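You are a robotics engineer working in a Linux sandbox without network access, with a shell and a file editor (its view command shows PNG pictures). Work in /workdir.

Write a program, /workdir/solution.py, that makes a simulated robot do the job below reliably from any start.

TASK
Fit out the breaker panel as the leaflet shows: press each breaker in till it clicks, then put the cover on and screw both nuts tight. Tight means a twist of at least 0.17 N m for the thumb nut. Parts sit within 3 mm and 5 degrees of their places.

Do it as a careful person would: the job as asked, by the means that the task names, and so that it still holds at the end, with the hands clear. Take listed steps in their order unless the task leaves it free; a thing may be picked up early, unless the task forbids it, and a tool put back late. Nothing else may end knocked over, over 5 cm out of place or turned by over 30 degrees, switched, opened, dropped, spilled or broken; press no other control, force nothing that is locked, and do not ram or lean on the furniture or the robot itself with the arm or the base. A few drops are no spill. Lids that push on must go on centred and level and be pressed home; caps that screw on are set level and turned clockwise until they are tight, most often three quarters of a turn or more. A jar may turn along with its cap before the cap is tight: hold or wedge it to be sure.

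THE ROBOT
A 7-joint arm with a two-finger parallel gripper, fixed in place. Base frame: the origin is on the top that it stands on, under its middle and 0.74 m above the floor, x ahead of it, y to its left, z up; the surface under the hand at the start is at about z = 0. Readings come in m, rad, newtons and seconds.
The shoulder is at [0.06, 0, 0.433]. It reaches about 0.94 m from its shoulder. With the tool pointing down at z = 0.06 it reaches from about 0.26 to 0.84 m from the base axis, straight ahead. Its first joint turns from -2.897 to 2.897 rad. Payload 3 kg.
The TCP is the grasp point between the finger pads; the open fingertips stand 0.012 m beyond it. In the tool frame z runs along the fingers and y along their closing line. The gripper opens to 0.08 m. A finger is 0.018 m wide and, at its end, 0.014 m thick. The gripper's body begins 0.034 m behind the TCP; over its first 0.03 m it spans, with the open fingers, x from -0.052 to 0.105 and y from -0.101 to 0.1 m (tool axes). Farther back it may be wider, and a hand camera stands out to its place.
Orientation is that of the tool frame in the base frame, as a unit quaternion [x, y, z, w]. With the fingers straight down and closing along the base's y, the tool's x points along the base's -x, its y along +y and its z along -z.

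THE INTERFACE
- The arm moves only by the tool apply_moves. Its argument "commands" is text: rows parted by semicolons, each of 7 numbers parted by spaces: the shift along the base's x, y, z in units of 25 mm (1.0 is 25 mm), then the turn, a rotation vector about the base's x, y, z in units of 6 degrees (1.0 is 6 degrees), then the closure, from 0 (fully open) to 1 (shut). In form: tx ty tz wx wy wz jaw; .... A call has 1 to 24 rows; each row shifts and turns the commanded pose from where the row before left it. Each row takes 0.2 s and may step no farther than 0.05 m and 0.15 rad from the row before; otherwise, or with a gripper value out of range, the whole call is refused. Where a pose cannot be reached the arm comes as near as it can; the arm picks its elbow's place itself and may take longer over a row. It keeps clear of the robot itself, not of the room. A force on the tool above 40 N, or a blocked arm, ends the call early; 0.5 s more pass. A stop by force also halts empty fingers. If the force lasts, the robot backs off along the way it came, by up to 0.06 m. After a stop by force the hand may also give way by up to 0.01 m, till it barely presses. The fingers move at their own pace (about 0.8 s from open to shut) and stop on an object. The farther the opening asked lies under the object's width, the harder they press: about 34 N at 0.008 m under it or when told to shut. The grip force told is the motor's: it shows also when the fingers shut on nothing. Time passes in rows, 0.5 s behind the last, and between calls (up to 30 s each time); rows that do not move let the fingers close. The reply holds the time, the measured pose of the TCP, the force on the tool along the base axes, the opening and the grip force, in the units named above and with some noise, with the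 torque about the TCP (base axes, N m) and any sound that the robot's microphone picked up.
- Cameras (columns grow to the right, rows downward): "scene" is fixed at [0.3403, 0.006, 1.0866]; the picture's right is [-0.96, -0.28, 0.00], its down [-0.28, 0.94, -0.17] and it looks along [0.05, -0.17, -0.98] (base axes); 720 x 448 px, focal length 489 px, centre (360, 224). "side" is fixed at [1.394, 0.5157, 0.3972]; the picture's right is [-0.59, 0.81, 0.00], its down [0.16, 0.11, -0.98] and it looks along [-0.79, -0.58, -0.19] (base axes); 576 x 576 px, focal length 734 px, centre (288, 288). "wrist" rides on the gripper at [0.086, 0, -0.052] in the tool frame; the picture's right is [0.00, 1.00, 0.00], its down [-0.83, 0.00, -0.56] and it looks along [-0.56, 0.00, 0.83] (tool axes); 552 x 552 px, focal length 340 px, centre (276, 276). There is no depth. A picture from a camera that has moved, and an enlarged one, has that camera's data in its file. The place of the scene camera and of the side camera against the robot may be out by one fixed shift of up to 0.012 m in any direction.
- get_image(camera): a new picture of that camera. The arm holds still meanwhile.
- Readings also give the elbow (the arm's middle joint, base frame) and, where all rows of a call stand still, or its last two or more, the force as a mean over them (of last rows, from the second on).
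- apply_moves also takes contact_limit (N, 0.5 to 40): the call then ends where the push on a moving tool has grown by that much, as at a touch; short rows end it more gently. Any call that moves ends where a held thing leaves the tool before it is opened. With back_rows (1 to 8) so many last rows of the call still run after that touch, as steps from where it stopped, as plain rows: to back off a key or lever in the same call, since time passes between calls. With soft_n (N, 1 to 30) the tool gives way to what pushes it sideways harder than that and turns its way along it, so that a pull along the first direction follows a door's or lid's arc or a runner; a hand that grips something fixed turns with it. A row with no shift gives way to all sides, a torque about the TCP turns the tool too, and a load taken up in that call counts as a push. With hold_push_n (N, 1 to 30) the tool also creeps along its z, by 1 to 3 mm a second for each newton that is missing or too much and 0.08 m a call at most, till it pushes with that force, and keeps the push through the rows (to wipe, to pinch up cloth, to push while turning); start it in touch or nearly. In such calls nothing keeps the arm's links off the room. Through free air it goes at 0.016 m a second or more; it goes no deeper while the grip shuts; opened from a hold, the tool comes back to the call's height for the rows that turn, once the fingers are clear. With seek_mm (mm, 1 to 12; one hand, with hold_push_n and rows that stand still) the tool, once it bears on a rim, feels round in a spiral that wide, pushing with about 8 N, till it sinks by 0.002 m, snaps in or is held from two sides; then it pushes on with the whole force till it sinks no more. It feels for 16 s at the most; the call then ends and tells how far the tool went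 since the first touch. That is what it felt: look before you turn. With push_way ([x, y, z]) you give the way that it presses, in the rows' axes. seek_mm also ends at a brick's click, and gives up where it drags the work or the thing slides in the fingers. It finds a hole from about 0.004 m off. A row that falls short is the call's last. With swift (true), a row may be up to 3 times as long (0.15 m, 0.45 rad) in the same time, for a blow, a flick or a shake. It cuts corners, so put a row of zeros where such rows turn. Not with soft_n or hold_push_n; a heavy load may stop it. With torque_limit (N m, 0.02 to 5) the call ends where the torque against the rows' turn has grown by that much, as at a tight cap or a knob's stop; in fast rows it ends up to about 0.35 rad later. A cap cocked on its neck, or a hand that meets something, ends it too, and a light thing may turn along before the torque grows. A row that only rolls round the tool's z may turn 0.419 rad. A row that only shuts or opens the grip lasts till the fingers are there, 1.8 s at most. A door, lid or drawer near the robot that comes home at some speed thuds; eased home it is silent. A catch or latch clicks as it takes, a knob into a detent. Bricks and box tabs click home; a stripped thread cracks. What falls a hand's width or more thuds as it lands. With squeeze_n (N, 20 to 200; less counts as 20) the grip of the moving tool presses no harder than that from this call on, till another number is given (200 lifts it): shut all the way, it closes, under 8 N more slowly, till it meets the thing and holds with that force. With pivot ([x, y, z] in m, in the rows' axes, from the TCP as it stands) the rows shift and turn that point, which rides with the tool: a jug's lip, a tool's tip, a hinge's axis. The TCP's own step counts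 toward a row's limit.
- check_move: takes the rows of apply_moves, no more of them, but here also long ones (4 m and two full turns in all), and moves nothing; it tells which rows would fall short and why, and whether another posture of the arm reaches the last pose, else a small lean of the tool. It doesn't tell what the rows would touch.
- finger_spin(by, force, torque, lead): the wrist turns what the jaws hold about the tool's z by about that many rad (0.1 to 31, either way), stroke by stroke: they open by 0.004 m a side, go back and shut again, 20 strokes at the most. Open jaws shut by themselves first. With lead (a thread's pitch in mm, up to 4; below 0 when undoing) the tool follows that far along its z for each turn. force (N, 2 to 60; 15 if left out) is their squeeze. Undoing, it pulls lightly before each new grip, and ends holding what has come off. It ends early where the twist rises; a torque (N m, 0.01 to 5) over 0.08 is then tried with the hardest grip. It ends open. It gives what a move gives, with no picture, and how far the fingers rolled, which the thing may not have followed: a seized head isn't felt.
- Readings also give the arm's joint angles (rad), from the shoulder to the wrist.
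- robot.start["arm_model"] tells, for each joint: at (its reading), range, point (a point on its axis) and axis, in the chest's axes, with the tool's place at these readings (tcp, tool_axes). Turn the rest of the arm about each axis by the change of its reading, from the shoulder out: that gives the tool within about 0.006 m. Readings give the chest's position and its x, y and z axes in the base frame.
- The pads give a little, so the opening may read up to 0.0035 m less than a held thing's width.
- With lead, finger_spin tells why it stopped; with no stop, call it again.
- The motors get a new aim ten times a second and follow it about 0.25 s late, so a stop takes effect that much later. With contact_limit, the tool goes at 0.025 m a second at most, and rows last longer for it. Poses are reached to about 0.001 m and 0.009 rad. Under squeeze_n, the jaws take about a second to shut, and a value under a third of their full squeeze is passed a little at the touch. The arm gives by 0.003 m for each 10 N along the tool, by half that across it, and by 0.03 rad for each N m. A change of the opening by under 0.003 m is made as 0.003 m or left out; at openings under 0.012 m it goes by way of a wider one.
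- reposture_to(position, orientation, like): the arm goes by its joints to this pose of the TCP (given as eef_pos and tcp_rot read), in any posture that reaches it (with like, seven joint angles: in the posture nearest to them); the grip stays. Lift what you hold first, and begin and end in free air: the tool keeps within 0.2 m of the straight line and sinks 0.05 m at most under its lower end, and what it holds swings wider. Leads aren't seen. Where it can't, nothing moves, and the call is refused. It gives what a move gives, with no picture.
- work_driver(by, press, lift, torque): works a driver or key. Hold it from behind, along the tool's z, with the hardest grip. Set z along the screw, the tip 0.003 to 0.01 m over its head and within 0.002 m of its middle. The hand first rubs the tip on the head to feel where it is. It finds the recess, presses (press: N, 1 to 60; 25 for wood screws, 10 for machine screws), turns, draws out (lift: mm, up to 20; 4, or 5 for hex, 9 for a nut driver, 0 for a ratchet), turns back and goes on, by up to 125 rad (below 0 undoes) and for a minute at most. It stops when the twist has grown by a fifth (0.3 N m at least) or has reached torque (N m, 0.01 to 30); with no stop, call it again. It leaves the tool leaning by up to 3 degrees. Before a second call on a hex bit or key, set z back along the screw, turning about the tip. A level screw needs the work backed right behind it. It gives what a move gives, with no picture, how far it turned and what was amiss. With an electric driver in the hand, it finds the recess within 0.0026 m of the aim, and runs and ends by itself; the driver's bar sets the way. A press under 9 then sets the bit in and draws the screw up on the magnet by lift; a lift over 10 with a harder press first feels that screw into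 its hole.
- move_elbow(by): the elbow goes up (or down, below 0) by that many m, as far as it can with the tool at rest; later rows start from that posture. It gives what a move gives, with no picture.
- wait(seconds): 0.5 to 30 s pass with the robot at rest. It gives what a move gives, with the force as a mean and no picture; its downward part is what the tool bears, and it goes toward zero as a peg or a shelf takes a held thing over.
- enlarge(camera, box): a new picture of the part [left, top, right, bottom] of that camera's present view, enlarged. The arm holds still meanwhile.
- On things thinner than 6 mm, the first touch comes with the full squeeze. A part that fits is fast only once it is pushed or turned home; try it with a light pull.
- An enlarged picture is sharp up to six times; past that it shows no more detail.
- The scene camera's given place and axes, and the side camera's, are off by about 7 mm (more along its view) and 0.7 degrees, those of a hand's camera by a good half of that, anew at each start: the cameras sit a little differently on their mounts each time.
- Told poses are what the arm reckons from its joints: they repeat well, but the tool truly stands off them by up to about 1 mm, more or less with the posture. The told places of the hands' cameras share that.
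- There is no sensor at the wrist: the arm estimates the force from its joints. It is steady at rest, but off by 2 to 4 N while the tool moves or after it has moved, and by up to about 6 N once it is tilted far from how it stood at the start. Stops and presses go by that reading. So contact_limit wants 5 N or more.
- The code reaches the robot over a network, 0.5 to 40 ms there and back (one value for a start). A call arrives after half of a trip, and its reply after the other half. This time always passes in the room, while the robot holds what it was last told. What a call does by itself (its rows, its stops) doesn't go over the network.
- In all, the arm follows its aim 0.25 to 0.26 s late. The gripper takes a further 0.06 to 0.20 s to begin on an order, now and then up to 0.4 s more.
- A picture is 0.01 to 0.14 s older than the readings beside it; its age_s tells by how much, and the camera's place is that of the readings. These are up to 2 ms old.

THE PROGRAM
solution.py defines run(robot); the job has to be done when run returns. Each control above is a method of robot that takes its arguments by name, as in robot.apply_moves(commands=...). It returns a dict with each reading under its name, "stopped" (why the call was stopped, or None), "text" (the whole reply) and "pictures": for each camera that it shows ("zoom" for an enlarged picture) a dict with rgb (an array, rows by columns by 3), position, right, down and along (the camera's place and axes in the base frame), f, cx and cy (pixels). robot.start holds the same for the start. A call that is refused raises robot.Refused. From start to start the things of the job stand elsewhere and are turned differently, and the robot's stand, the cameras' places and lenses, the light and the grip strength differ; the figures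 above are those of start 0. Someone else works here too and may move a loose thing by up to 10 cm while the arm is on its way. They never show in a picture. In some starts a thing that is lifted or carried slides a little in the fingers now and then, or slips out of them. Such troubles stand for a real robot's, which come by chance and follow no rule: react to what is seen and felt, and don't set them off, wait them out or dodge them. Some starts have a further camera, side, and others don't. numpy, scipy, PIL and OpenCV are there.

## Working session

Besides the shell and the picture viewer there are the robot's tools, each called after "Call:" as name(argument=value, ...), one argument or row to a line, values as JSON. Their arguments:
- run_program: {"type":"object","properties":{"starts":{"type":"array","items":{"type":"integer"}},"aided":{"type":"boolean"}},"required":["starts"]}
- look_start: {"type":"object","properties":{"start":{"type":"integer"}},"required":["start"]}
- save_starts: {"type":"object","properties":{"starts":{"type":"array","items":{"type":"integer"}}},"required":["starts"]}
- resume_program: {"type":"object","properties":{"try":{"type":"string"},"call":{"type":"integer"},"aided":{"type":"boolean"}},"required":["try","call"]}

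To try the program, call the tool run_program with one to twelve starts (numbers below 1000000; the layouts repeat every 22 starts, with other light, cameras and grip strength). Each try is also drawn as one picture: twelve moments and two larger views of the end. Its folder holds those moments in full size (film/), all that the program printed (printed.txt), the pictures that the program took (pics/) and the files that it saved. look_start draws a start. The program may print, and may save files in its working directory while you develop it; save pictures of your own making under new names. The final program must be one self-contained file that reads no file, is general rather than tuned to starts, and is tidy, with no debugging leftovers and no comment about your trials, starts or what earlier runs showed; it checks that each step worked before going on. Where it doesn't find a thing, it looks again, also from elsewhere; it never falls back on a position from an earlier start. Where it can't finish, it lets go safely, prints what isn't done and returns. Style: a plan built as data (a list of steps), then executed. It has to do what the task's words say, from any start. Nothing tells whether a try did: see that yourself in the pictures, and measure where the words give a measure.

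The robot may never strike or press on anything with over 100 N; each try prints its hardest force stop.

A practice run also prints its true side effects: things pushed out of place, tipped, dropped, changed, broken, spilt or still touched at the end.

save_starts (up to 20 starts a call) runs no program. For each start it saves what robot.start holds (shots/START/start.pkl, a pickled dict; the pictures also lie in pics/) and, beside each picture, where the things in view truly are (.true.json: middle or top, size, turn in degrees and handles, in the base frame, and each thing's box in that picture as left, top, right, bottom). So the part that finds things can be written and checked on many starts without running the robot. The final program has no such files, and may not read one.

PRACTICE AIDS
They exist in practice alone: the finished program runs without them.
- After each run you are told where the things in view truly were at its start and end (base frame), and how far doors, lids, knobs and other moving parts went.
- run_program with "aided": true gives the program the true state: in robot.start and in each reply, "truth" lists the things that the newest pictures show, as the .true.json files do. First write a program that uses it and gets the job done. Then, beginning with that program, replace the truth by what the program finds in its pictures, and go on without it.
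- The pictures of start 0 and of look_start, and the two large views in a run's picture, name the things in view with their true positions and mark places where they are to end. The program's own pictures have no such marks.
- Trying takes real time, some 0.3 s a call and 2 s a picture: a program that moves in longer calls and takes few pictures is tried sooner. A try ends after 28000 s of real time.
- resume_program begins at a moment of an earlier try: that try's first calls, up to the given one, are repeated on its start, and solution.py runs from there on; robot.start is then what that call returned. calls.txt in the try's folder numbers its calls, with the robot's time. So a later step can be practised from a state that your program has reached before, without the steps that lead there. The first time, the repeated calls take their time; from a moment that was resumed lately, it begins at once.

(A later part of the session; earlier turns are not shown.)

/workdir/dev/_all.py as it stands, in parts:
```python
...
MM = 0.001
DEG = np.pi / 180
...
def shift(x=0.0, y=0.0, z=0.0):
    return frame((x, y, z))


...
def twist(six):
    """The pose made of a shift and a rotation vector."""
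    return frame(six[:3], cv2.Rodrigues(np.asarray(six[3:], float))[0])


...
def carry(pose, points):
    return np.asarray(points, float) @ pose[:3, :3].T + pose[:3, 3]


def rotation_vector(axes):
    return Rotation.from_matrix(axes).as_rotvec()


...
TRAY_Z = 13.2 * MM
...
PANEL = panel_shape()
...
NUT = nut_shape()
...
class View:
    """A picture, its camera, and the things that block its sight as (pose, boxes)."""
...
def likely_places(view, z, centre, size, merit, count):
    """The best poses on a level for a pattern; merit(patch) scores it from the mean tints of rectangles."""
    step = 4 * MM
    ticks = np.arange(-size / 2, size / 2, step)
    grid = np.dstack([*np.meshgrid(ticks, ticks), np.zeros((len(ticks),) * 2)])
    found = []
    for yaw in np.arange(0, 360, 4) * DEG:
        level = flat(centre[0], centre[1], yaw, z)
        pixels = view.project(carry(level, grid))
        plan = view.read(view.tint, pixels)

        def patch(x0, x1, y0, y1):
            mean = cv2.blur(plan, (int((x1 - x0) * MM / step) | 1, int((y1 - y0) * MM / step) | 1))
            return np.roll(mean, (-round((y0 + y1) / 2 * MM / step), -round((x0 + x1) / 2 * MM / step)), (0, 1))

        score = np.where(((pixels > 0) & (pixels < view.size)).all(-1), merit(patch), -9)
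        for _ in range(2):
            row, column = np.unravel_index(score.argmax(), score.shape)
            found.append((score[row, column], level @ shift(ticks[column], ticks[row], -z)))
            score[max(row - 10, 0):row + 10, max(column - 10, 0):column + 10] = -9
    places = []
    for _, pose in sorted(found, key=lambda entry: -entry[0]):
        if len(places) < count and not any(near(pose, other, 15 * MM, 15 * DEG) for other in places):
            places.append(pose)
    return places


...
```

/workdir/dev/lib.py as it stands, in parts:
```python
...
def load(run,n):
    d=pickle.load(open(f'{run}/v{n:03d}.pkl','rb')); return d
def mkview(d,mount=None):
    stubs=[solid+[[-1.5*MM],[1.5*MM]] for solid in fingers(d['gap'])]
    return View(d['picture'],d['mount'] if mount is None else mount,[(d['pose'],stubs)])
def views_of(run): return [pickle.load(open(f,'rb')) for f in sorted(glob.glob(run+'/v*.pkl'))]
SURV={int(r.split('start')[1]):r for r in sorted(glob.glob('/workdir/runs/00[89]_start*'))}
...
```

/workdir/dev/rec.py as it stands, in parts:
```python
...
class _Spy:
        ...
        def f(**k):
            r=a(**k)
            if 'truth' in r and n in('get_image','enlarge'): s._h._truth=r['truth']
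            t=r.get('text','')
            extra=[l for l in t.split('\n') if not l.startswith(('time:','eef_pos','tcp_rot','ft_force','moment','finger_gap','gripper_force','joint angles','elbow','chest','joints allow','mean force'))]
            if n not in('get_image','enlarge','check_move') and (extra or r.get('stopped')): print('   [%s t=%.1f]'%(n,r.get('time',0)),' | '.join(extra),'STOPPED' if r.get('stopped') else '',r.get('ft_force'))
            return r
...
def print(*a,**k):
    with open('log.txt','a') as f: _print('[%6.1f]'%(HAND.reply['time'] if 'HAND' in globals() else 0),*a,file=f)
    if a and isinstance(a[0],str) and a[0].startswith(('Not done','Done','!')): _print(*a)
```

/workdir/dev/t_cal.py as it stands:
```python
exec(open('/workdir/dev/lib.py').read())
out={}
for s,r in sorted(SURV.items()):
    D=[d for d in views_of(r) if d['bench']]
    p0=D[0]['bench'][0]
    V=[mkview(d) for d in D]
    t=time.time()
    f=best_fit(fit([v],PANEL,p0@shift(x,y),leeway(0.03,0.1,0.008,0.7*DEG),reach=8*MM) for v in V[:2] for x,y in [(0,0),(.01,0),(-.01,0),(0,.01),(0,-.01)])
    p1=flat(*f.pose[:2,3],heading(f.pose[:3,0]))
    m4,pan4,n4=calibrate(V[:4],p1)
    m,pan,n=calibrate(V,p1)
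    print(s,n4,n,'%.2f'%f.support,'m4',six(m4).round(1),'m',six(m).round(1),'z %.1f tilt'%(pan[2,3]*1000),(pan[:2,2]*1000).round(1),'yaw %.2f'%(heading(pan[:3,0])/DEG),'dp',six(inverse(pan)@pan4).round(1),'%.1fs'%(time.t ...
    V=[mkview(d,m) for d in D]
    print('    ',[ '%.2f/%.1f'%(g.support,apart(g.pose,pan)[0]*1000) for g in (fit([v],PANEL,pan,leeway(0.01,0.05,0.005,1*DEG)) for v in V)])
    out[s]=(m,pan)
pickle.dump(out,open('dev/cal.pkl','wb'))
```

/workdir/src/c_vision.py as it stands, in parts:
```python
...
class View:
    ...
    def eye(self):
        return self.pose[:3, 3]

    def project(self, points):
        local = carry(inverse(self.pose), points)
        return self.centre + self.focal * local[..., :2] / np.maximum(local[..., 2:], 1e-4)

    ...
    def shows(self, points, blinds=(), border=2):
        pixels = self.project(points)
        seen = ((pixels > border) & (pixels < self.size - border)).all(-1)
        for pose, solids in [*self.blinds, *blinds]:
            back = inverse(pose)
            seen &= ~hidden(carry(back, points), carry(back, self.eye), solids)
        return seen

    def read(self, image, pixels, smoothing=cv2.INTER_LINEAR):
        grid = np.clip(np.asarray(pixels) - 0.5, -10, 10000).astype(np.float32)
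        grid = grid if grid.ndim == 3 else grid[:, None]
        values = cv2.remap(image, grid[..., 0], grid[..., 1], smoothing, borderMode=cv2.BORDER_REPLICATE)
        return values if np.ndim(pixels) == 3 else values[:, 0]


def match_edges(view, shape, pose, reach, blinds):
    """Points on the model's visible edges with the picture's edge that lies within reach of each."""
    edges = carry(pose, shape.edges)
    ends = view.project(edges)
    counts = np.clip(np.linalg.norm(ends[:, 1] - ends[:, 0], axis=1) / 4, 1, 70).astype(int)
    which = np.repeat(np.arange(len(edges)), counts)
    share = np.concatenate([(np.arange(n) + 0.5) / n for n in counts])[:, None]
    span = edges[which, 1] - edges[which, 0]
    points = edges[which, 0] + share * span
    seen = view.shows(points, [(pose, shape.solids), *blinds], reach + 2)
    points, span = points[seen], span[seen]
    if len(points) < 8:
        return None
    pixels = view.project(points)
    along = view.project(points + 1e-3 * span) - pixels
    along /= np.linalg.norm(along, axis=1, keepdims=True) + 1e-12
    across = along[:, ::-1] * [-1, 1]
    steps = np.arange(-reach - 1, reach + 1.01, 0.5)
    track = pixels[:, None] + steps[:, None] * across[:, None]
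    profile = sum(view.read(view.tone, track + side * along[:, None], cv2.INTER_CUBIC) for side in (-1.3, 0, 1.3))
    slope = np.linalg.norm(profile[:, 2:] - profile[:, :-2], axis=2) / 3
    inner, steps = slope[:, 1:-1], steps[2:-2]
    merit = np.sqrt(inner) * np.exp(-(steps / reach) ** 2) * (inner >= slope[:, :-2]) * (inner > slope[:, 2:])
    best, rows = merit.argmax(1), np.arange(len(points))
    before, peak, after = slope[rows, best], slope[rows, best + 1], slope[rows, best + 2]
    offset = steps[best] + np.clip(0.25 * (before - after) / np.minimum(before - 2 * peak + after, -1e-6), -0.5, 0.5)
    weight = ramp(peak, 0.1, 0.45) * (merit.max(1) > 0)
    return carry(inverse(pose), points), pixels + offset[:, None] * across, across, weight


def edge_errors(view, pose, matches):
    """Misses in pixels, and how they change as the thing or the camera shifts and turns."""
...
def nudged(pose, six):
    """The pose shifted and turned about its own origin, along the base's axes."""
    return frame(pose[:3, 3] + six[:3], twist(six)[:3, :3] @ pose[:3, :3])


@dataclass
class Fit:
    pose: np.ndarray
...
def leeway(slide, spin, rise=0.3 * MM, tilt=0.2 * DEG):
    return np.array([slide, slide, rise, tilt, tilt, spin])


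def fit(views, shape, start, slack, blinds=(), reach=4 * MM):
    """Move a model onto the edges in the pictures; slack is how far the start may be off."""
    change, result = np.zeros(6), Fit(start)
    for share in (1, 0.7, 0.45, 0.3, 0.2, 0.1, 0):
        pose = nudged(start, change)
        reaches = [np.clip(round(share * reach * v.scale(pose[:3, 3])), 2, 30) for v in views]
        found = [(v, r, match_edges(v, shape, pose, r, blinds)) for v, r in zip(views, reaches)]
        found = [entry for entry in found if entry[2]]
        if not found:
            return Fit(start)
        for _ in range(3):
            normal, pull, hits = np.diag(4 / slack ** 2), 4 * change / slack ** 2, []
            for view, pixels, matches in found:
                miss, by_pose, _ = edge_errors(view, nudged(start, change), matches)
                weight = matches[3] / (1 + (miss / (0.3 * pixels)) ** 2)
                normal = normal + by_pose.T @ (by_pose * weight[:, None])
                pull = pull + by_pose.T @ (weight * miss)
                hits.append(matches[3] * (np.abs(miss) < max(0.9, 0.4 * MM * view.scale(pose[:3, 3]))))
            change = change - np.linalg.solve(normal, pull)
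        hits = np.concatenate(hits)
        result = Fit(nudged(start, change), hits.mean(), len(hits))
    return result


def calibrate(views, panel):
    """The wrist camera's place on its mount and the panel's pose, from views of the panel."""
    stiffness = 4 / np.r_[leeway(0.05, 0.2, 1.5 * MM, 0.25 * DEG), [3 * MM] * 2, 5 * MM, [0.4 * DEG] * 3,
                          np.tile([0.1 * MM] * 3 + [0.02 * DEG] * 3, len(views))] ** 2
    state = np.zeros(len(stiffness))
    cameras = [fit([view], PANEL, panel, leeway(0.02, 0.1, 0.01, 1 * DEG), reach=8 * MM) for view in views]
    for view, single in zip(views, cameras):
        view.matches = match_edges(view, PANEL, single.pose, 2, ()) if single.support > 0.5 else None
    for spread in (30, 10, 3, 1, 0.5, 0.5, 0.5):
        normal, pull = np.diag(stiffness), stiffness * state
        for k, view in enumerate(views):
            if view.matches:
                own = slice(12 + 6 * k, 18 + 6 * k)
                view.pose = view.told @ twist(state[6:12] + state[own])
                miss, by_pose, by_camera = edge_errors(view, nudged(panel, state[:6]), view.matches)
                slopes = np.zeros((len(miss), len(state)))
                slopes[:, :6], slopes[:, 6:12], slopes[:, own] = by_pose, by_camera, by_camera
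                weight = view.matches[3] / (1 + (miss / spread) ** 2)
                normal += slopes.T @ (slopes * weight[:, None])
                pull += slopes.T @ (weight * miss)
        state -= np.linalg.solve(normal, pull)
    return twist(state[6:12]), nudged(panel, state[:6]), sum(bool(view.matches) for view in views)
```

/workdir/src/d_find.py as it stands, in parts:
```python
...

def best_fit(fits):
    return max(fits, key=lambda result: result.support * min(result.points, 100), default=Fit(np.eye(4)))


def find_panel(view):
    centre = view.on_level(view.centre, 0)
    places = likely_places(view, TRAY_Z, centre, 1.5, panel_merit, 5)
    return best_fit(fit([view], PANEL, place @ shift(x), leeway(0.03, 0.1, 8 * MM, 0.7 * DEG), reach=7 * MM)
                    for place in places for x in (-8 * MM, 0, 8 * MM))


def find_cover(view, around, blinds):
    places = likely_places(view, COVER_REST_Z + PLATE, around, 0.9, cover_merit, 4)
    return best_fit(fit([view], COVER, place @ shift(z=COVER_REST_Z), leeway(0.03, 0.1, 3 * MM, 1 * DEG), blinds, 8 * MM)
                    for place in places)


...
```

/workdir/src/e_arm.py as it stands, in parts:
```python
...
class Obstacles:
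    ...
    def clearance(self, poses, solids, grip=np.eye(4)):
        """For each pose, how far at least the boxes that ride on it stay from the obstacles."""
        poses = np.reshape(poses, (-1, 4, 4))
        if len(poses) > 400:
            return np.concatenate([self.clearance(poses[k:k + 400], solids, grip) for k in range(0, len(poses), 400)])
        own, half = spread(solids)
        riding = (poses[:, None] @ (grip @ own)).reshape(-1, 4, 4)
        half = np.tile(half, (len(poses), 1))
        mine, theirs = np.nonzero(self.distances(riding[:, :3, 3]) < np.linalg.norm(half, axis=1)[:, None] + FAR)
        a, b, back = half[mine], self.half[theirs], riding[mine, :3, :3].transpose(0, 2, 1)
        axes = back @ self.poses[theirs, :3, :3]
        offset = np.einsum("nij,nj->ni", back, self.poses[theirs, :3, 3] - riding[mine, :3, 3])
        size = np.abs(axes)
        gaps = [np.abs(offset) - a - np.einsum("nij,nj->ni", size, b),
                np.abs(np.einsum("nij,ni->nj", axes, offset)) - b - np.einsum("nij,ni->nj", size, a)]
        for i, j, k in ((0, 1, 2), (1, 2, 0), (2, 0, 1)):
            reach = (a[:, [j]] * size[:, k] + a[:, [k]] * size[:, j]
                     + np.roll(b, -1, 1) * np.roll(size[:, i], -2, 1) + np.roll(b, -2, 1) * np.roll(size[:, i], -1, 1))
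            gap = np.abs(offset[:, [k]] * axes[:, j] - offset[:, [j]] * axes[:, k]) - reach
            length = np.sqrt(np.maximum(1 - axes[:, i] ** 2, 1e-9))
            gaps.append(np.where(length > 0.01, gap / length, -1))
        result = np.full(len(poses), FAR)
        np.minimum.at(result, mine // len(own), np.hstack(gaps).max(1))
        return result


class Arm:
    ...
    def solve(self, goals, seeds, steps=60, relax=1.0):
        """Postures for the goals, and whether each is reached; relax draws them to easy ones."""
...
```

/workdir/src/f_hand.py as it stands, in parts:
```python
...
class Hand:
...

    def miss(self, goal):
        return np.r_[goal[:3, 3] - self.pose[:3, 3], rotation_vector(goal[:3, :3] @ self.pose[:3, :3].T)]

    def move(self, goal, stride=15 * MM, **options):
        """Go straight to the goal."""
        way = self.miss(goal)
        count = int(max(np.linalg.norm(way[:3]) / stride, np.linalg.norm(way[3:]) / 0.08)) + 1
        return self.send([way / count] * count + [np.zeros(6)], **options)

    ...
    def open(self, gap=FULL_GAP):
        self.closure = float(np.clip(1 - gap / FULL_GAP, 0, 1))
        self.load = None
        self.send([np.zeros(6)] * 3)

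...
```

View /workdir/v/m.png

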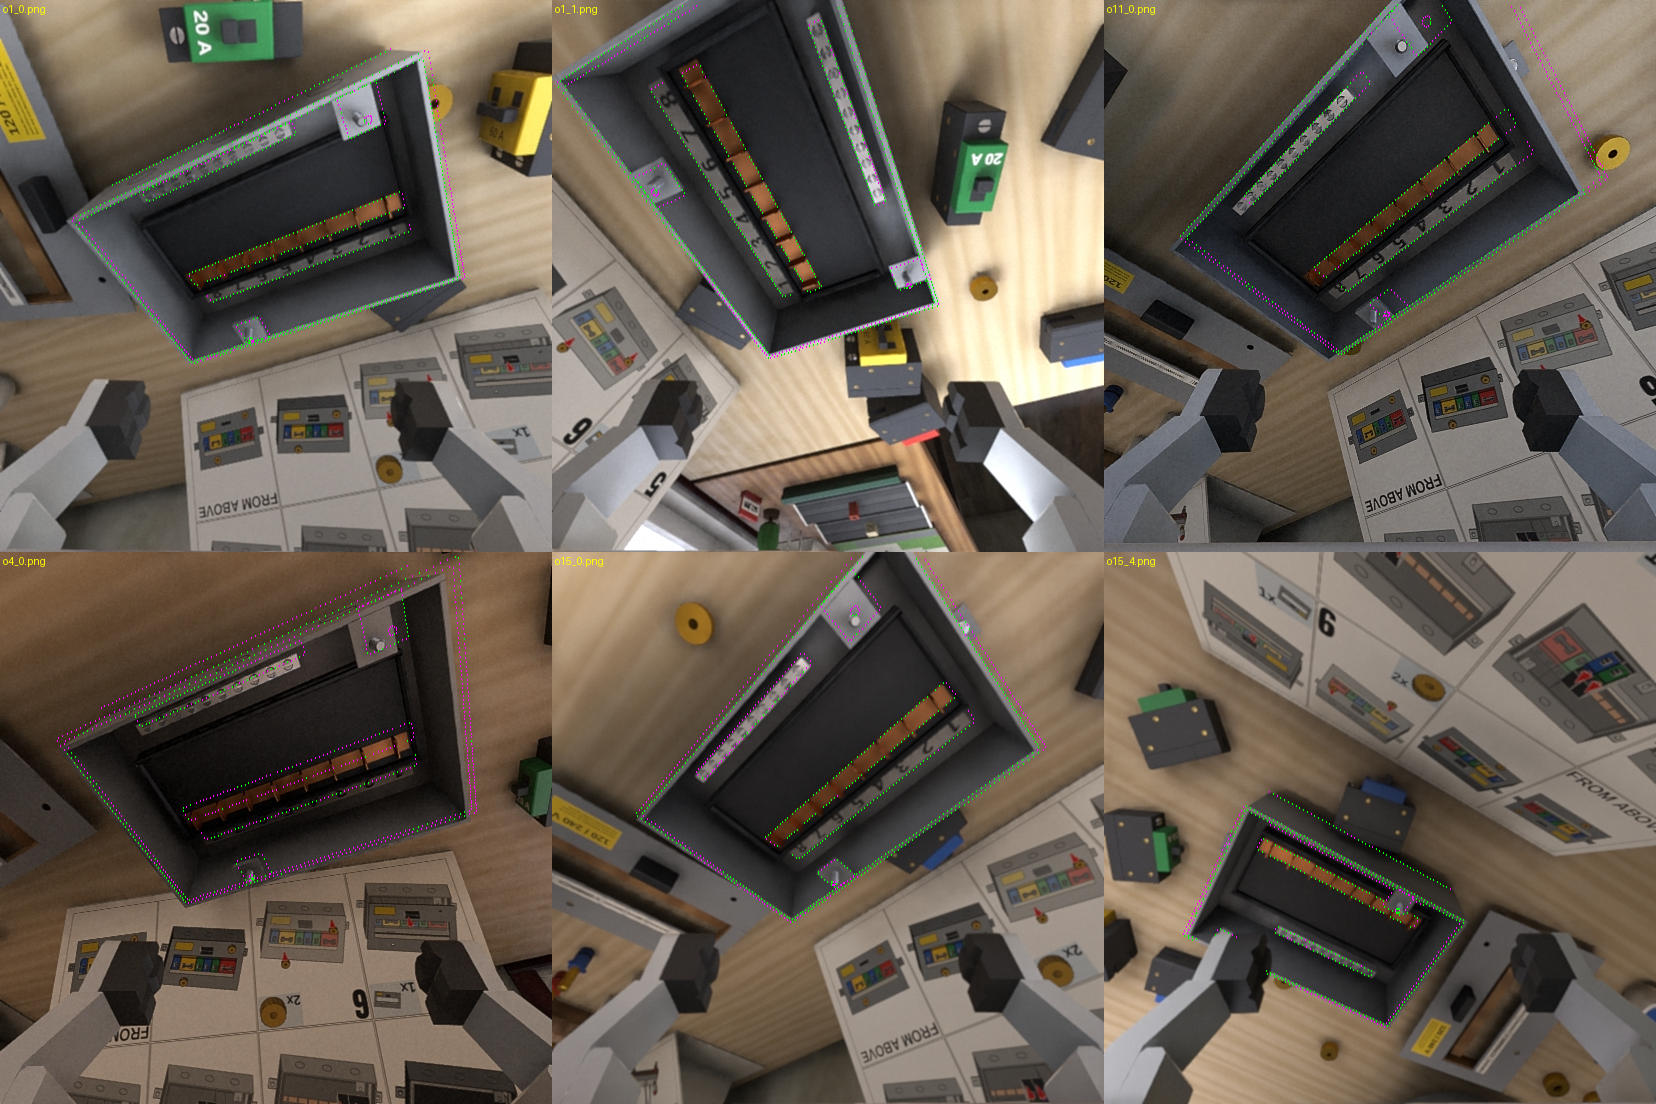

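```bash
cd /workdir; python3 - <<'E'
p='/workdir/src/c_vision.py'; s=open(p).read()
s=s.replace('''def fit(views, shape, start, slack, blinds=(), reach=4 * MM):
    """Move a model onto the edges in the pictures; slack is how far the start may be off."""
    change, result = np.zeros(6), Fit(start)
''','''def fit(views, shape, start, slack, blinds=(), reach=4 * MM, first=None):
    """Move a model onto the edges in the pictures; slack is how far the start may be off."""
    change, result = np.zeros(6) if first is None else offset(start, first), Fit(start)
''')
s=s.replace('''@dataclass
class Fit:''','''def offset(pose, goal):
    """The shift and turn that nudge a pose onto the goal."""
    return np.r_[goal[:3, 3] - pose[:3, 3], rotation_vector(goal[:3, :3] @ pose[:3, :3].T)]


@dataclass
class Fit:''')
s=s.replace("offset = steps[best] +","aside = steps[best] +").replace("pixels + offset[:, None] * across","pixels + aside[:, None] * across")
s=s.replace('''def calibrate(views, panel):''','''def best_fit(fits):
    return max(fits, key=lambda result: result.support * min(result.points, 100), default=Fit(np.eye(4)))


def search(views, shape, start, slack, blinds=(), hops=(9, 6, 3)):
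    """Like fit, with fresh tries round the best one, since edges lie side by side."""
    best = fit(views, shape, start, slack, blinds, hops[0] * MM)
    for hop in np.array(hops) * MM:
        ways = [way * side for way in best.pose[:3, :3].T for side in (-1, 1) if np.abs(way) @ slack[:3] > hop / 2]
        if best.support < 0.93:
            best = best_fit([best, *(fit(views, shape, start, slack, blinds, 0.7 * hop, shift(*hop * way) @ best.pose)
                                     for way in ways)])
    return best


def calibrate(views, panel):''')
a=s.index('def calibrate'); 
s=s[:a]+'''def calibrate(views, panel):
    """The wrist camera's place on its mount and the panel's pose, from views of the panel; and how many agree."""
    stiffness = 4 / np.r_[leeway(0.05, 0.2, 1.5 * MM, 0.2 * DEG), [3 * MM] * 2, 5 * MM, [0.4 * DEG] * 3,
                          np.tile([0.1 * MM] * 3 + [0.02 * DEG] * 3, len(views))] ** 2
    state, fits = np.zeros(len(stiffness)), [Fit(panel)] * len(views)
    matches = [None] * len(views)
    for _ in range(3):
        for k, view in enumerate(views):
            view.pose = view.told @ twist(state[6:12])
            if fits[k].support < 0.85:
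                again = search([view], PANEL, nudged(panel, state[:6]), leeway(0.03, 0.1, 0.012, 1 * DEG))
                if again.support > fits[k].support and again.points > 150:
                    fits[k], matches[k] = again, match_edges(view, PANEL, again.pose, 2, ())
        good = [k for k, each in enumerate(fits) if each.support > max(0.6, 0.87 * best_fit(fits).support)]
        for spread in (30, 10, 3, 1, 0.5, 0.5, 0.5):
            normal, pull = np.diag(stiffness), stiffness * state
            for k in good:
                own = slice(12 + 6 * k, 18 + 6 * k)
                views[k].pose = views[k].told @ twist(state[6:12] + state[own])
                miss, by_pose, by_camera = edge_errors(views[k], nudged(panel, state[:6]), matches[k])
                slopes = np.zeros((len(miss), len(state)))
                slopes[:, :6], slopes[:, 6:12], slopes[:, own] = by_pose, by_camera, by_camera
                weight = matches[k][3] / (1 + (miss / spread) ** 2)
                normal += slopes.T @ (slopes * weight[:, None])
                pull += slopes.T @ (weight * miss)
            state -= np.linalg.solve(normal, pull)
    for view in views:
        view.pose = view.told @ twist(state[6:12])
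    return twist(state[6:12]), nudged(panel, state[:6]), len(good)


'''
open(p,'w').write(s)
p='/workdir/src/d_find.py'; s=open(p).read()
a=s.index('def best_fit'); b=s.index('def find_panel'); s=s[:a]+s[b:]; open(p,'w').write(s)
p='/workdir/src/f_hand.py'; s=open(p).read()
a=s.index('    def miss'); b=s.index('    def move'); s=s[:a]+s[b:]; s=s.replace('self.miss(goal)','offset(self.pose, goal)'); open(p,'w').write(s)
p='/workdir/src/e_arm.py'; s=open(p).read()
s=s.replace('offset = np.einsum("nij,nj->ni", back','gone = np.einsum("nij,nj->ni", back').replace('np.abs(offset)','np.abs(gone)').replace('axes, offset))','axes, gone))').replace('offset[:, [k]]','gone[:, [k]]').replace('offset[:, [j]]','gone[:, [j]]'); open(p,'w').write(s)
p='/workdir/dev/t_cal.py'; s=open(p).read()
a=s.index('    f=best_fit'); b=s.index('    m4,pan4'); s=s[:a]+'    p1=p0\n'+s[b:]; s=s.replace("'%.2f'%f.support,",""); open(p,'w').write(s)
E
grep -n offset src/e_arm.py; python3 dev/t_cal.py
```

```text
0 4 9 m4 [0.8 2.1 5.6 1.5 1.8 0.8] m [0.9 2.3 5.1 1.  0.1 6.3] z 0.7 tilt [-1.5  0.4] yaw 179.99 dp [-0.  -0.  -0.6  0.   1.   5.8] 7.0s
     ['0.96/0.2', '0.99/0.1', '0.96/0.1', '0.96/0.3', '0.92/0.6', '0.90/0.8', '0.97/0.3', '0.99/0.5', '0.99/0.8']
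1 4 7 m4 [ 2.3 -2.8 -8.4  1.5 -3.9 -4.2] m [ 2.9 -2.5 -9.2  0.5 -6.9 -3.2] z 0.8 tilt [-1.2  1.5] yaw -135.10 dp [-0.1 -0.  -0.9 -0.2  0.8  1.9] 25.9s
     ['0.91/0.8', '0.92/0.3', '0.92/0.3', '0.92/0.5', '0.82/0.5', '0.80/0.5', '0.92/0.8', '0.97/0.5', '0.91/0.3']
3 4 9 m4 [-0.4 -2.2  3.1  7.1  2.6  1.9] m [-0.7 -2.4  2.8  5.7  4.7 -1.3] z 0.8 tilt [-1.7  1.7] yaw -179.98 dp [ 0.1  0.  -0.3  0.1  0.2 -3.6] 2.5s
     ['0.96/0.1', '0.98/0.2', '0.97/0.2', '0.95/0.1', '0.92/0.4', '0.94/0.5', '0.98/0.2', '1.00/0.1', '0.98/0.4']
4 4 9 m4 [-4.2 -3.  -4.4  7.3  0.8  2.6] m [-4.5 -2.5 -4.4  8.9  2.4  0.4] z 0.3 tilt [2.6 1.5] yaw -135.02 dp [ 0.  -0.  -0.1  0.1 -1.5 -2.8] 11.0s
     ['0.93/0.2', '0.96/0.3', '0.93/0.2', '0.94/0.3', '0.88/0.5', '0.86/0.4', '0.90/0.4', '0.98/0.5', '0.95/0.5']
5 4 9 m4 [-1.9  0.3  2.4 -3.8  0.6  1.2] m [-2.1  1.1  1.6 -3.1  2.1 -2. ] z 1.2 tilt [1.4 0.3] yaw -134.97 dp [ 0.1  0.  -1.1  0.4 -0.3 -3.8] 8.3s
     ['0.91/0.1', '0.95/0.2', '0.93/0.0', '0.95/0.2', '0.87/0.2', '0.89/0.4', '0.86/0.4', '0.95/0.4', '0.92/0.5']
8 4 8 m4 [ 2.9  1.   0.4  3.5 -0.4 -2.1] m [ 3.1  1.5 -0.4  3.3 -2.1  2.9] z 0.9 tilt [-0.   0.4] yaw -135.05 dp [-0.1 -0.  -0.9  0.4 -0.5  5.2] 8.1s
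     ['0.92/0.2', '0.97/0.1', '0.92/0.2', '0.98/0.1', '0.86/0.6', '0.87/0.7', '0.94/0.3', '0.99/0.3', '0.96/0.1']
9 4 9 m4 [ 0.5  1.9 -0.7 -1.8 -5.5 -4.2] m [ 1.3  2.5 -1.4 -1.6 -9.1 -2. ] z 0.6 tilt [-0.8  2.9] yaw -90.08 dp [-0.1 -0.1 -0.9  0.6 -0.6  3.2] 8.5s
     ['0.92/0.0', '0.95/0.2', '0.94/0.1', '0.93/0.3', '0.90/0.7', '0.89/0.5', '0.85/0.4', '0.96/0.3', '0.92/0.5']
11 4 9 m4 [-3.2  1.4 -4.2  4.1  2.5  3.2] m [-3.9  2.4 -5.4  4.6  6.4 -1.2] z 1.0 tilt [-0.4 -0. ] yaw -89.90 dp [-0.  -0.1 -1.6 -0.  -0.7 -5.7] 15.8s
     ['0.96/0.4', '0.98/0.1', '0.97/0.1', '0.99/0.3', '0.91/0.3', '0.89/0.3', '0.96/0.3', '0.98/0.2', '0.95/0.4']
13 4 8 m4 [ 2.9  0.7 -2.5 -1.5 -2.5 -3.4] m [ 2.7  1.1 -3.5 -2.8 -1.1 -5.4] z 0.9 tilt [0.8 2.2] yaw 179.94 dp [ 0.  -0.  -1.2 -0.1 -1.3 -2.7] 11.8s
     ['0.94/0.4', '0.92/0.2', '0.92/0.3', '0.93/0.2', '0.83/0.4', '0.89/0.2', '0.94/1.2', '1.00/0.2', '0.98/0.8']
14 4 9 m4 [-1.1 -0.9  0.4 -1.6 -2.8 -1.5] m [-1.3 -0.7 -0.1 -2.3 -1.8 -1.5] z 0.7 tilt [1.4 0.1] yaw -179.96 dp [-0.  -0.1 -0.7  0.2 -0.4 -0.7] 14.1s
     ['0.95/0.3', '0.97/0.2', '0.96/0.2', '0.98/0.1', '0.90/1.2', '0.91/0.8', '0.91/0.5', '0.97/0.6', '0.97/0.4']
15 4 7 m4 [-3.8 -3.6 -9.6 -0.5  0.9  2.6] m [ -4.1  -2.6 -11.   -0.3   2.2   1.4] z 1.5 tilt [-0. -1.] yaw -179.96 dp [ 0.  -0.1 -1.7 -0.5 -0.7 -1.7] 21.3s
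     ['0.92/0.1', '0.92/0.2', '0.87/0.3', '0.87/0.1', '0.75/1.3', '0.75/0.2', '0.89/1.5', '0.96/0.3', '0.87/0.4']
```

```bash
cd /workdir; sed -i 's/\[3 \* MM\] \* 2, 5 \* MM, \[0.4 \* DEG\] \* 3/[6 * MM] * 2, 12 * MM, [0.6 * DEG] * 3/; s/if best.support < 0.93:/if best.support < 0.9:/; s/    for _ in range(3):\n        for k, view/XX/' src/c_vision.py
python3 - <<'E'
p='/workdir/src/c_vision.py'; s=open(p).read()
s=s.replace("    for _ in range(3):\n        for k, view","    for _ in range(2):\n        for k, view").replace("fits[k].support < 0.85","fits[k].support < 0.82"); open(p,'w').write(s)
E
python3 dev/t_cal.py | grep -v '^  ' | cut -c1-200
cat > dev/t.py <<'E'
exec(open('/workdir/dev/lib.py').read())
C=pickle.load(open('dev/cal.pkl','rb'))
for s,r in sorted(SURV.items()):
    D=[d for d in views_of(r) if d['bench']]; m,pan=C[s]
    acc={k:[] for k in ('tray','wall','body','wood','nut','red','green','blue','yellow')}
    for d in D:
        v=mkview(d,m)
        def add(k,P,bl=[(pan,PANEL.solids)]):
            P=np.array(P); ok=v.shows(P,bl)
            if ok.any(): acc[k].append(np.median(v.read(v.tint,v.project(P[ok])),0))
        add('tray',carry(pan,[(x,y,TRAY_Z) for x in np.linspace(-.09,.09,9) for y in (-.02,0)]))
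        add('wall',carry(pan,[(x,y,.04) for x in np.linspace(-.09,.09,9) for y in (-.0781,-0.0749,0.0749,.0781)]))
        for t in d['truth']:
            c=np.array(t['centre'])
            if 'breaker' in t['name']:
                if t['tilt']>45: add('body',[c+[0,0,c[2]]])
                b=t['box']; T=v.tint[max(b[1],0):b[3],max(b[0],0):b[2]].reshape(-1,3); k=t['name'].split()[0]
                if len(T)>1500:
                    key={'red':-T[:,2],'green':T[:,2]-T[:,1],'blue':-T[:,1],'yellow':T[:,2]+T[:,1]}[k]
                    acc[k].append(np.median(T[np.argsort(-key)[:len(T)//30]],0))
            if t['name']=='thumb nut':
                add('nut',[c+[.008*np.cos(a),.008*np.sin(a),.007] for a in range(6)]); add('wood',[c+[.028*np.cos(a),.028*np.sin(a),-.007] for a in range(6)])
    print(s,' '.join('%s %s'%(k[:4],'%.1f,%.2f,%.2f'%tuple(np.median(a,0))) for k,a in acc.items() if a))
    print('     body warm range',np.percentile(np.array(acc['body'])[:,1],[5,95]).round(2),'wood',np.percentile(np.array(acc['wood'])[:,1],[5,95]).round(2),'nut G',np.percentile(np.array(acc['nut'])[:,2],[5,95]).round(2))
E
python3 dev/t.py
```

```text
0 4 9 m4 [0.8 2.1 5.7 1.7 1.7 1. ] m [0.9 2.3 5.1 1.  0.1 6.3] z 0.7 tilt [-1.5  0.4] yaw 179.99 dp [-0.  -0.  -0.7  0.   1.   5.6] 4.7s
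1 4 7 m4 [ 2.4 -2.7 -8.6  1.3 -4.4 -4.1] m [ 3.  -2.6 -9.2  0.3 -7.  -3.3] z 0.8 tilt [-1.2  1.5] yaw -135.10 dp [-0.1 -0.  -0.7 -0.2  0.7  1.6] 13.8s
3 4 9 m4 [-0.4 -2.4  3.5  7.2  2.7  1.8] m [-0.7 -2.4  2.8  5.7  4.7 -1.3] z 0.8 tilt [-1.7  1.7] yaw -179.98 dp [ 0.1  0.  -0.7  0.1  0.2 -3.5] 1.9s
4 4 9 m4 [-4.3 -3.  -4.4  7.4  1.6  1.9] m [-4.5 -2.5 -4.4  9.   2.3  0.4] z 0.3 tilt [2.7 1.5] yaw -135.02 dp [-0.  -0.  -0.2  0.2 -1.4 -1.7] 12.8s
5 4 9 m4 [-2.   0.3  2.5 -3.8  1.   0.8] m [-2.2  1.   1.7 -3.2  2.3 -1.9] z 1.1 tilt [1.5 0.4] yaw -134.98 dp [ 0.   0.1 -1.1  0.4 -0.3 -3.1] 4.3s
8 4 8 m4 [ 3.   1.1  0.3  3.7 -0.7 -1.9] m [ 3.1  1.6 -0.4  3.4 -2.2  2.8] z 0.9 tilt [-0.   0.4] yaw -135.05 dp [-0.1 -0.  -0.9  0.4 -0.5  4.9] 4.1s
9 4 9 m4 [ 0.6  2.1 -0.9 -1.8 -5.7 -4.3] m [ 1.3  2.5 -1.4 -1.6 -9.2 -2. ] z 0.6 tilt [-0.8  2.9] yaw -90.08 dp [-0.1 -0.1 -0.7  0.6 -0.6  3.2] 4.4s
11 4 9 m4 [-3.4  1.6 -4.5  4.2  3.3  2.4] m [-3.9  2.4 -5.4  4.7  6.6 -1.2] z 1.0 tilt [-0.4 -0. ] yaw -89.90 dp [-0.  -0.1 -1.2 -0.  -0.6 -4.7] 15.7s
13 4 8 m4 [ 3.   0.9 -2.7 -1.5 -3.  -3.1] m [ 2.7  1.1 -3.6 -2.8 -1.2 -5.4] z 1.0 tilt [0.8 2.2] yaw 179.94 dp [ 0.  -0.  -1.  -0.1 -1.3 -3.2] 11.2s
14 4 9 m4 [-1.1 -1.   0.5 -1.6 -2.6 -1.8] m [-1.3 -0.7 -0.1 -2.3 -1.8 -1.5] z 0.7 tilt [1.4 0.1] yaw -179.96 dp [-0.  -0.1 -0.8  0.2 -0.4 -0.3] 13.6s
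15 4 7 m4 [-3.9 -3.6 -9.8 -0.8  1.6  1.9] m [ -4.1  -2.6 -11.   -0.5   2.3   1.5] z 1.6 tilt [-0. -1.] yaw -179.96 dp [ 0.  -0.1 -1.5 -0.5 -0.7 -0.8] 17.7sTraceback (most recent call last):
  File "/workdir/dev/t.py", line 17, in <module>
    b=t['box']; T=v.tint[max(b[1],0):b[3],max(b[0],0):b[2]].reshape(-1,3); k=t['name'].split()[0]
      ~^^^^^^^
KeyError: 'box'
```

```bash
cd /workdir; python3 - <<'E'
exec(open('/workdir/dev/lib.py').read())
d=views_of(SURV[0])[3]; print(d['truth'][:2])
E
sed -i "s/b=t\['box'\]; T=/u=v.project(c); h=v.scale(c)*0.05; b=np.r_[u-h,u+h].clip(0,552).astype(int); T=/" dev/t.py; python3 dev/t.py
```

```text
[{'name': 'panel cover', 'centre': [0.116, -0.302, 0.03], 'size': [0.242, 0.16, 0.024], 'yaw': 111.0, 'tilt': 0, 'foot_top_z': [0.018, 0.042]}, {'name': 'red double breaker', 'centre': [0.435, -0.098, 0.025], 'size': [0.05, 0.076, 0.074], 'yaw': 114.0, 'tilt': 90, 'foot_top_z': [0.0, 0.05]}]
0 tray 4.0,0.09,-0.00 wall 4.3,-0.09,-0.02 body 4.5,-0.03,-0.04 wood 5.3,0.27,0.06 nut 4.7,1.23,0.70 red 4.6,1.09,-0.89 gree 4.5,-0.12,0.93 blue 4.7,-0.87,-0.14 yell 5.2,1.22,1.07
     body warm range [-0.12  0.02] wood [0.21 0.33] nut G [0.52 0.82]
1 tray 4.0,-0.07,-0.04 wall 4.5,-0.06,-0.02 body 4.6,-0.09,-0.06 wood 5.3,0.25,0.07 nut 4.6,1.09,0.60 red 4.9,0.94,-0.84 gree 4.5,-0.27,1.16 blue 4.9,-0.87,-0.05 yell 4.4,1.29,0.84
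     body warm range [-0.11 -0.06] wood [0.23 0.3 ] nut G [0.54 0.68]
3 tray 3.7,0.13,-0.02 wall 4.1,0.08,-0.03 body 4.2,0.03,-0.04 wood 4.8,0.37,0.05 nut 4.3,1.20,0.68 red 4.5,0.86,-0.72 gree 4.4,-0.18,1.12 blue 4.5,-0.81,-0.14 yell 4.2,1.50,1.02
     body warm range [-0.04  0.07] wood [0.32 0.42] nut G [0.53 0.77]
4 tray 3.8,0.14,-0.06 wall 4.1,0.19,-0.02 body 4.4,0.13,-0.06 wood 4.8,0.52,0.05 nut 4.4,1.37,0.65 red 4.6,1.11,-0.93 gree 4.4,0.04,0.99 blue 4.6,-0.64,-0.14 yell 4.8,1.52,0.91
     body warm range [0.05 0.17] wood [0.46 0.55] nut G [0.4  0.68]
5 tray 3.9,0.01,-0.02 wall 4.4,0.03,-0.00 body 4.5,-0.01,-0.04 wood 4.8,0.36,0.08 nut 4.7,1.16,0.65 red 4.2,0.95,-0.80 gree 4.4,-0.14,0.97 blue 4.8,-0.68,-0.14 yell 4.9,1.14,0.71
     body warm range [-0.04  0.01] wood [0.33 0.38] nut G [0.57 0.71]
8 tray 3.8,0.02,-0.05 wall 4.1,-0.03,-0.05 body 4.2,-0.01,-0.07 wood 4.6,0.39,0.04 nut 4.4,1.11,0.64 red 4.2,0.95,-0.88 gree 4.4,-0.13,0.89 blue 4.4,-0.69,-0.18 yell 4.7,1.07,0.64
     body warm range [-0.05  0.03] wood [0.36 0.46] nut G [0.34 0.69]
9 tray 4.0,0.10,-0.04 wall 4.3,0.10,-0.00 body 4.5,0.10,-0.05 wood 5.1,0.45,0.07 nut 4.7,1.15,0.59 red 4.6,0.96,-0.81 gree 4.2,-0.05,0.98 blue 4.6,-0.69,-0.13 yell 4.4,1.38,0.87
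     body warm range [0.04 0.12] wood [0.43 0.48] nut G [0.43 0.68]
11 tray 3.8,-0.05,-0.03 wall 4.2,-0.11,-0.04 body 4.3,-0.13,-0.06 wood 4.6,0.31,0.06 nut 4.2,1.11,0.67 red 4.3,1.06,-0.93 gree 4.6,-0.29,1.08 blue 4.7,-1.05,-0.13 yell 4.6,1.36,1.01
     body warm range [-0.2  -0.09] wood [0.23 0.38] nut G [0.51 0.72]
13 tray 3.9,0.16,0.03 wall 4.0,0.05,0.01 body 4.3,0.09,0.01 wood 4.6,0.51,0.10 nut 4.3,1.23,0.70 red 4.1,1.10,-0.82 gree 4.6,-0.07,1.01 blue 4.4,-0.39,-0.09 yell 4.4,1.38,0.86
     body warm range [0.03 0.17] wood [0.45 0.58] nut G [0.6  0.81]
14 tray 3.8,0.14,-0.03 wall 4.2,0.13,-0.02 body 4.3,0.06,-0.04 wood 4.6,0.45,0.06 nut 4.4,1.25,0.69 red 4.7,1.10,-0.83 gree 4.6,-0.11,1.05 blue 4.6,-0.74,-0.15 yell 4.4,1.45,0.93
     body warm range [0.02 0.14] wood [0.35 0.52] nut G [0.46 0.74]
15 tray 3.9,0.03,-0.04 wall 4.3,0.02,-0.02 body 4.3,-0.01,-0.06 wood 4.8,0.39,0.06 nut 4.3,1.20,0.61 red 4.6,0.92,-0.81 gree 4.5,-0.14,0.95 blue 4.4,-0.74,-0.12 yell 4.8,1.41,0.91
     body warm range [-0.05  0.04] wood [0.36 0.41] nut G [0.44 0.71]
```

```bash
cd /workdir; cat > dev/t.py <<'E'
exec(open('/workdir/dev/lib.py').read())
m=twist(np.load('dev/mount0.npy')) if np.load('dev/mount0.npy').shape==(6,) else np.load('dev/mount0.npy')
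d=pickle.load(open('runs/006_start0/nut.pkl','rb')); v=View(d,m)
print([t for t in d['truth'] if 'thumb' in t['name']], v.eye, v.focal)
c=min([np.array(t['centre']) for t in d['truth'] if 'thumb' in t['name']],key=lambda c:np.linalg.norm(v.project(c)-276))
g=search([v],NUT,shift(c[0],c[1],0.0007),leeway(0.01,0.001),hops=(3,1.5))
print(g)
im=cv2.resize(v.rgb[...,::-1].copy(),None,fx=2,fy=2,interpolation=cv2.INTER_CUBIC)
for r,z,col in((12,14,(0,255,0)),(3.25,14,(0,255,0)),(12.4,13,(255,0,0)),(12.4,3,(0,0,255)),(12.4,0,(255,255,0))):
    a=np.linspace(0,2*np.pi,60); P=np.c_[r*np.cos(a),r*np.sin(a),np.full(60,z)]*MM
    for p in v.project(carry(g.pose,P)): cv2.circle(im,(int(p[0]*2),int(p[1]*2)),1,col,-1)
cv2.imwrite('v/m.png',im[200:900,200:900])
E
python3 dev/t.py
```

```text
[{'name': 'thumb nut', 'centre': [0.583, -0.321, 0.007], 'size': [0.025, 0.025, 0.014], 'yaw': 131.0, 'tilt': 0, 'foot_top_z': [0.0, 0.014]}, {'name': 'thumb nut', 'centre': [0.593, -0.146, 0.007], 'size': [0.025, 0.025, 0.014], 'yaw': 66.0, 'tilt': 0, 'foot_top_z': [0.0, 0.014]}] [ 0.418 -0.148  0.182] 2319.7
Fit(pose=array([[ 1.   , -0.   ,  0.002,  0.592],
       [ 0.   ,  1.   , -0.   , -0.146],
       [-0.002,  0.   ,  1.   ,  0.001],
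       [ 0.   ,  0.   ,  0.   ,  1.   ]]), support=np.float32(0.997353), points=180)
```

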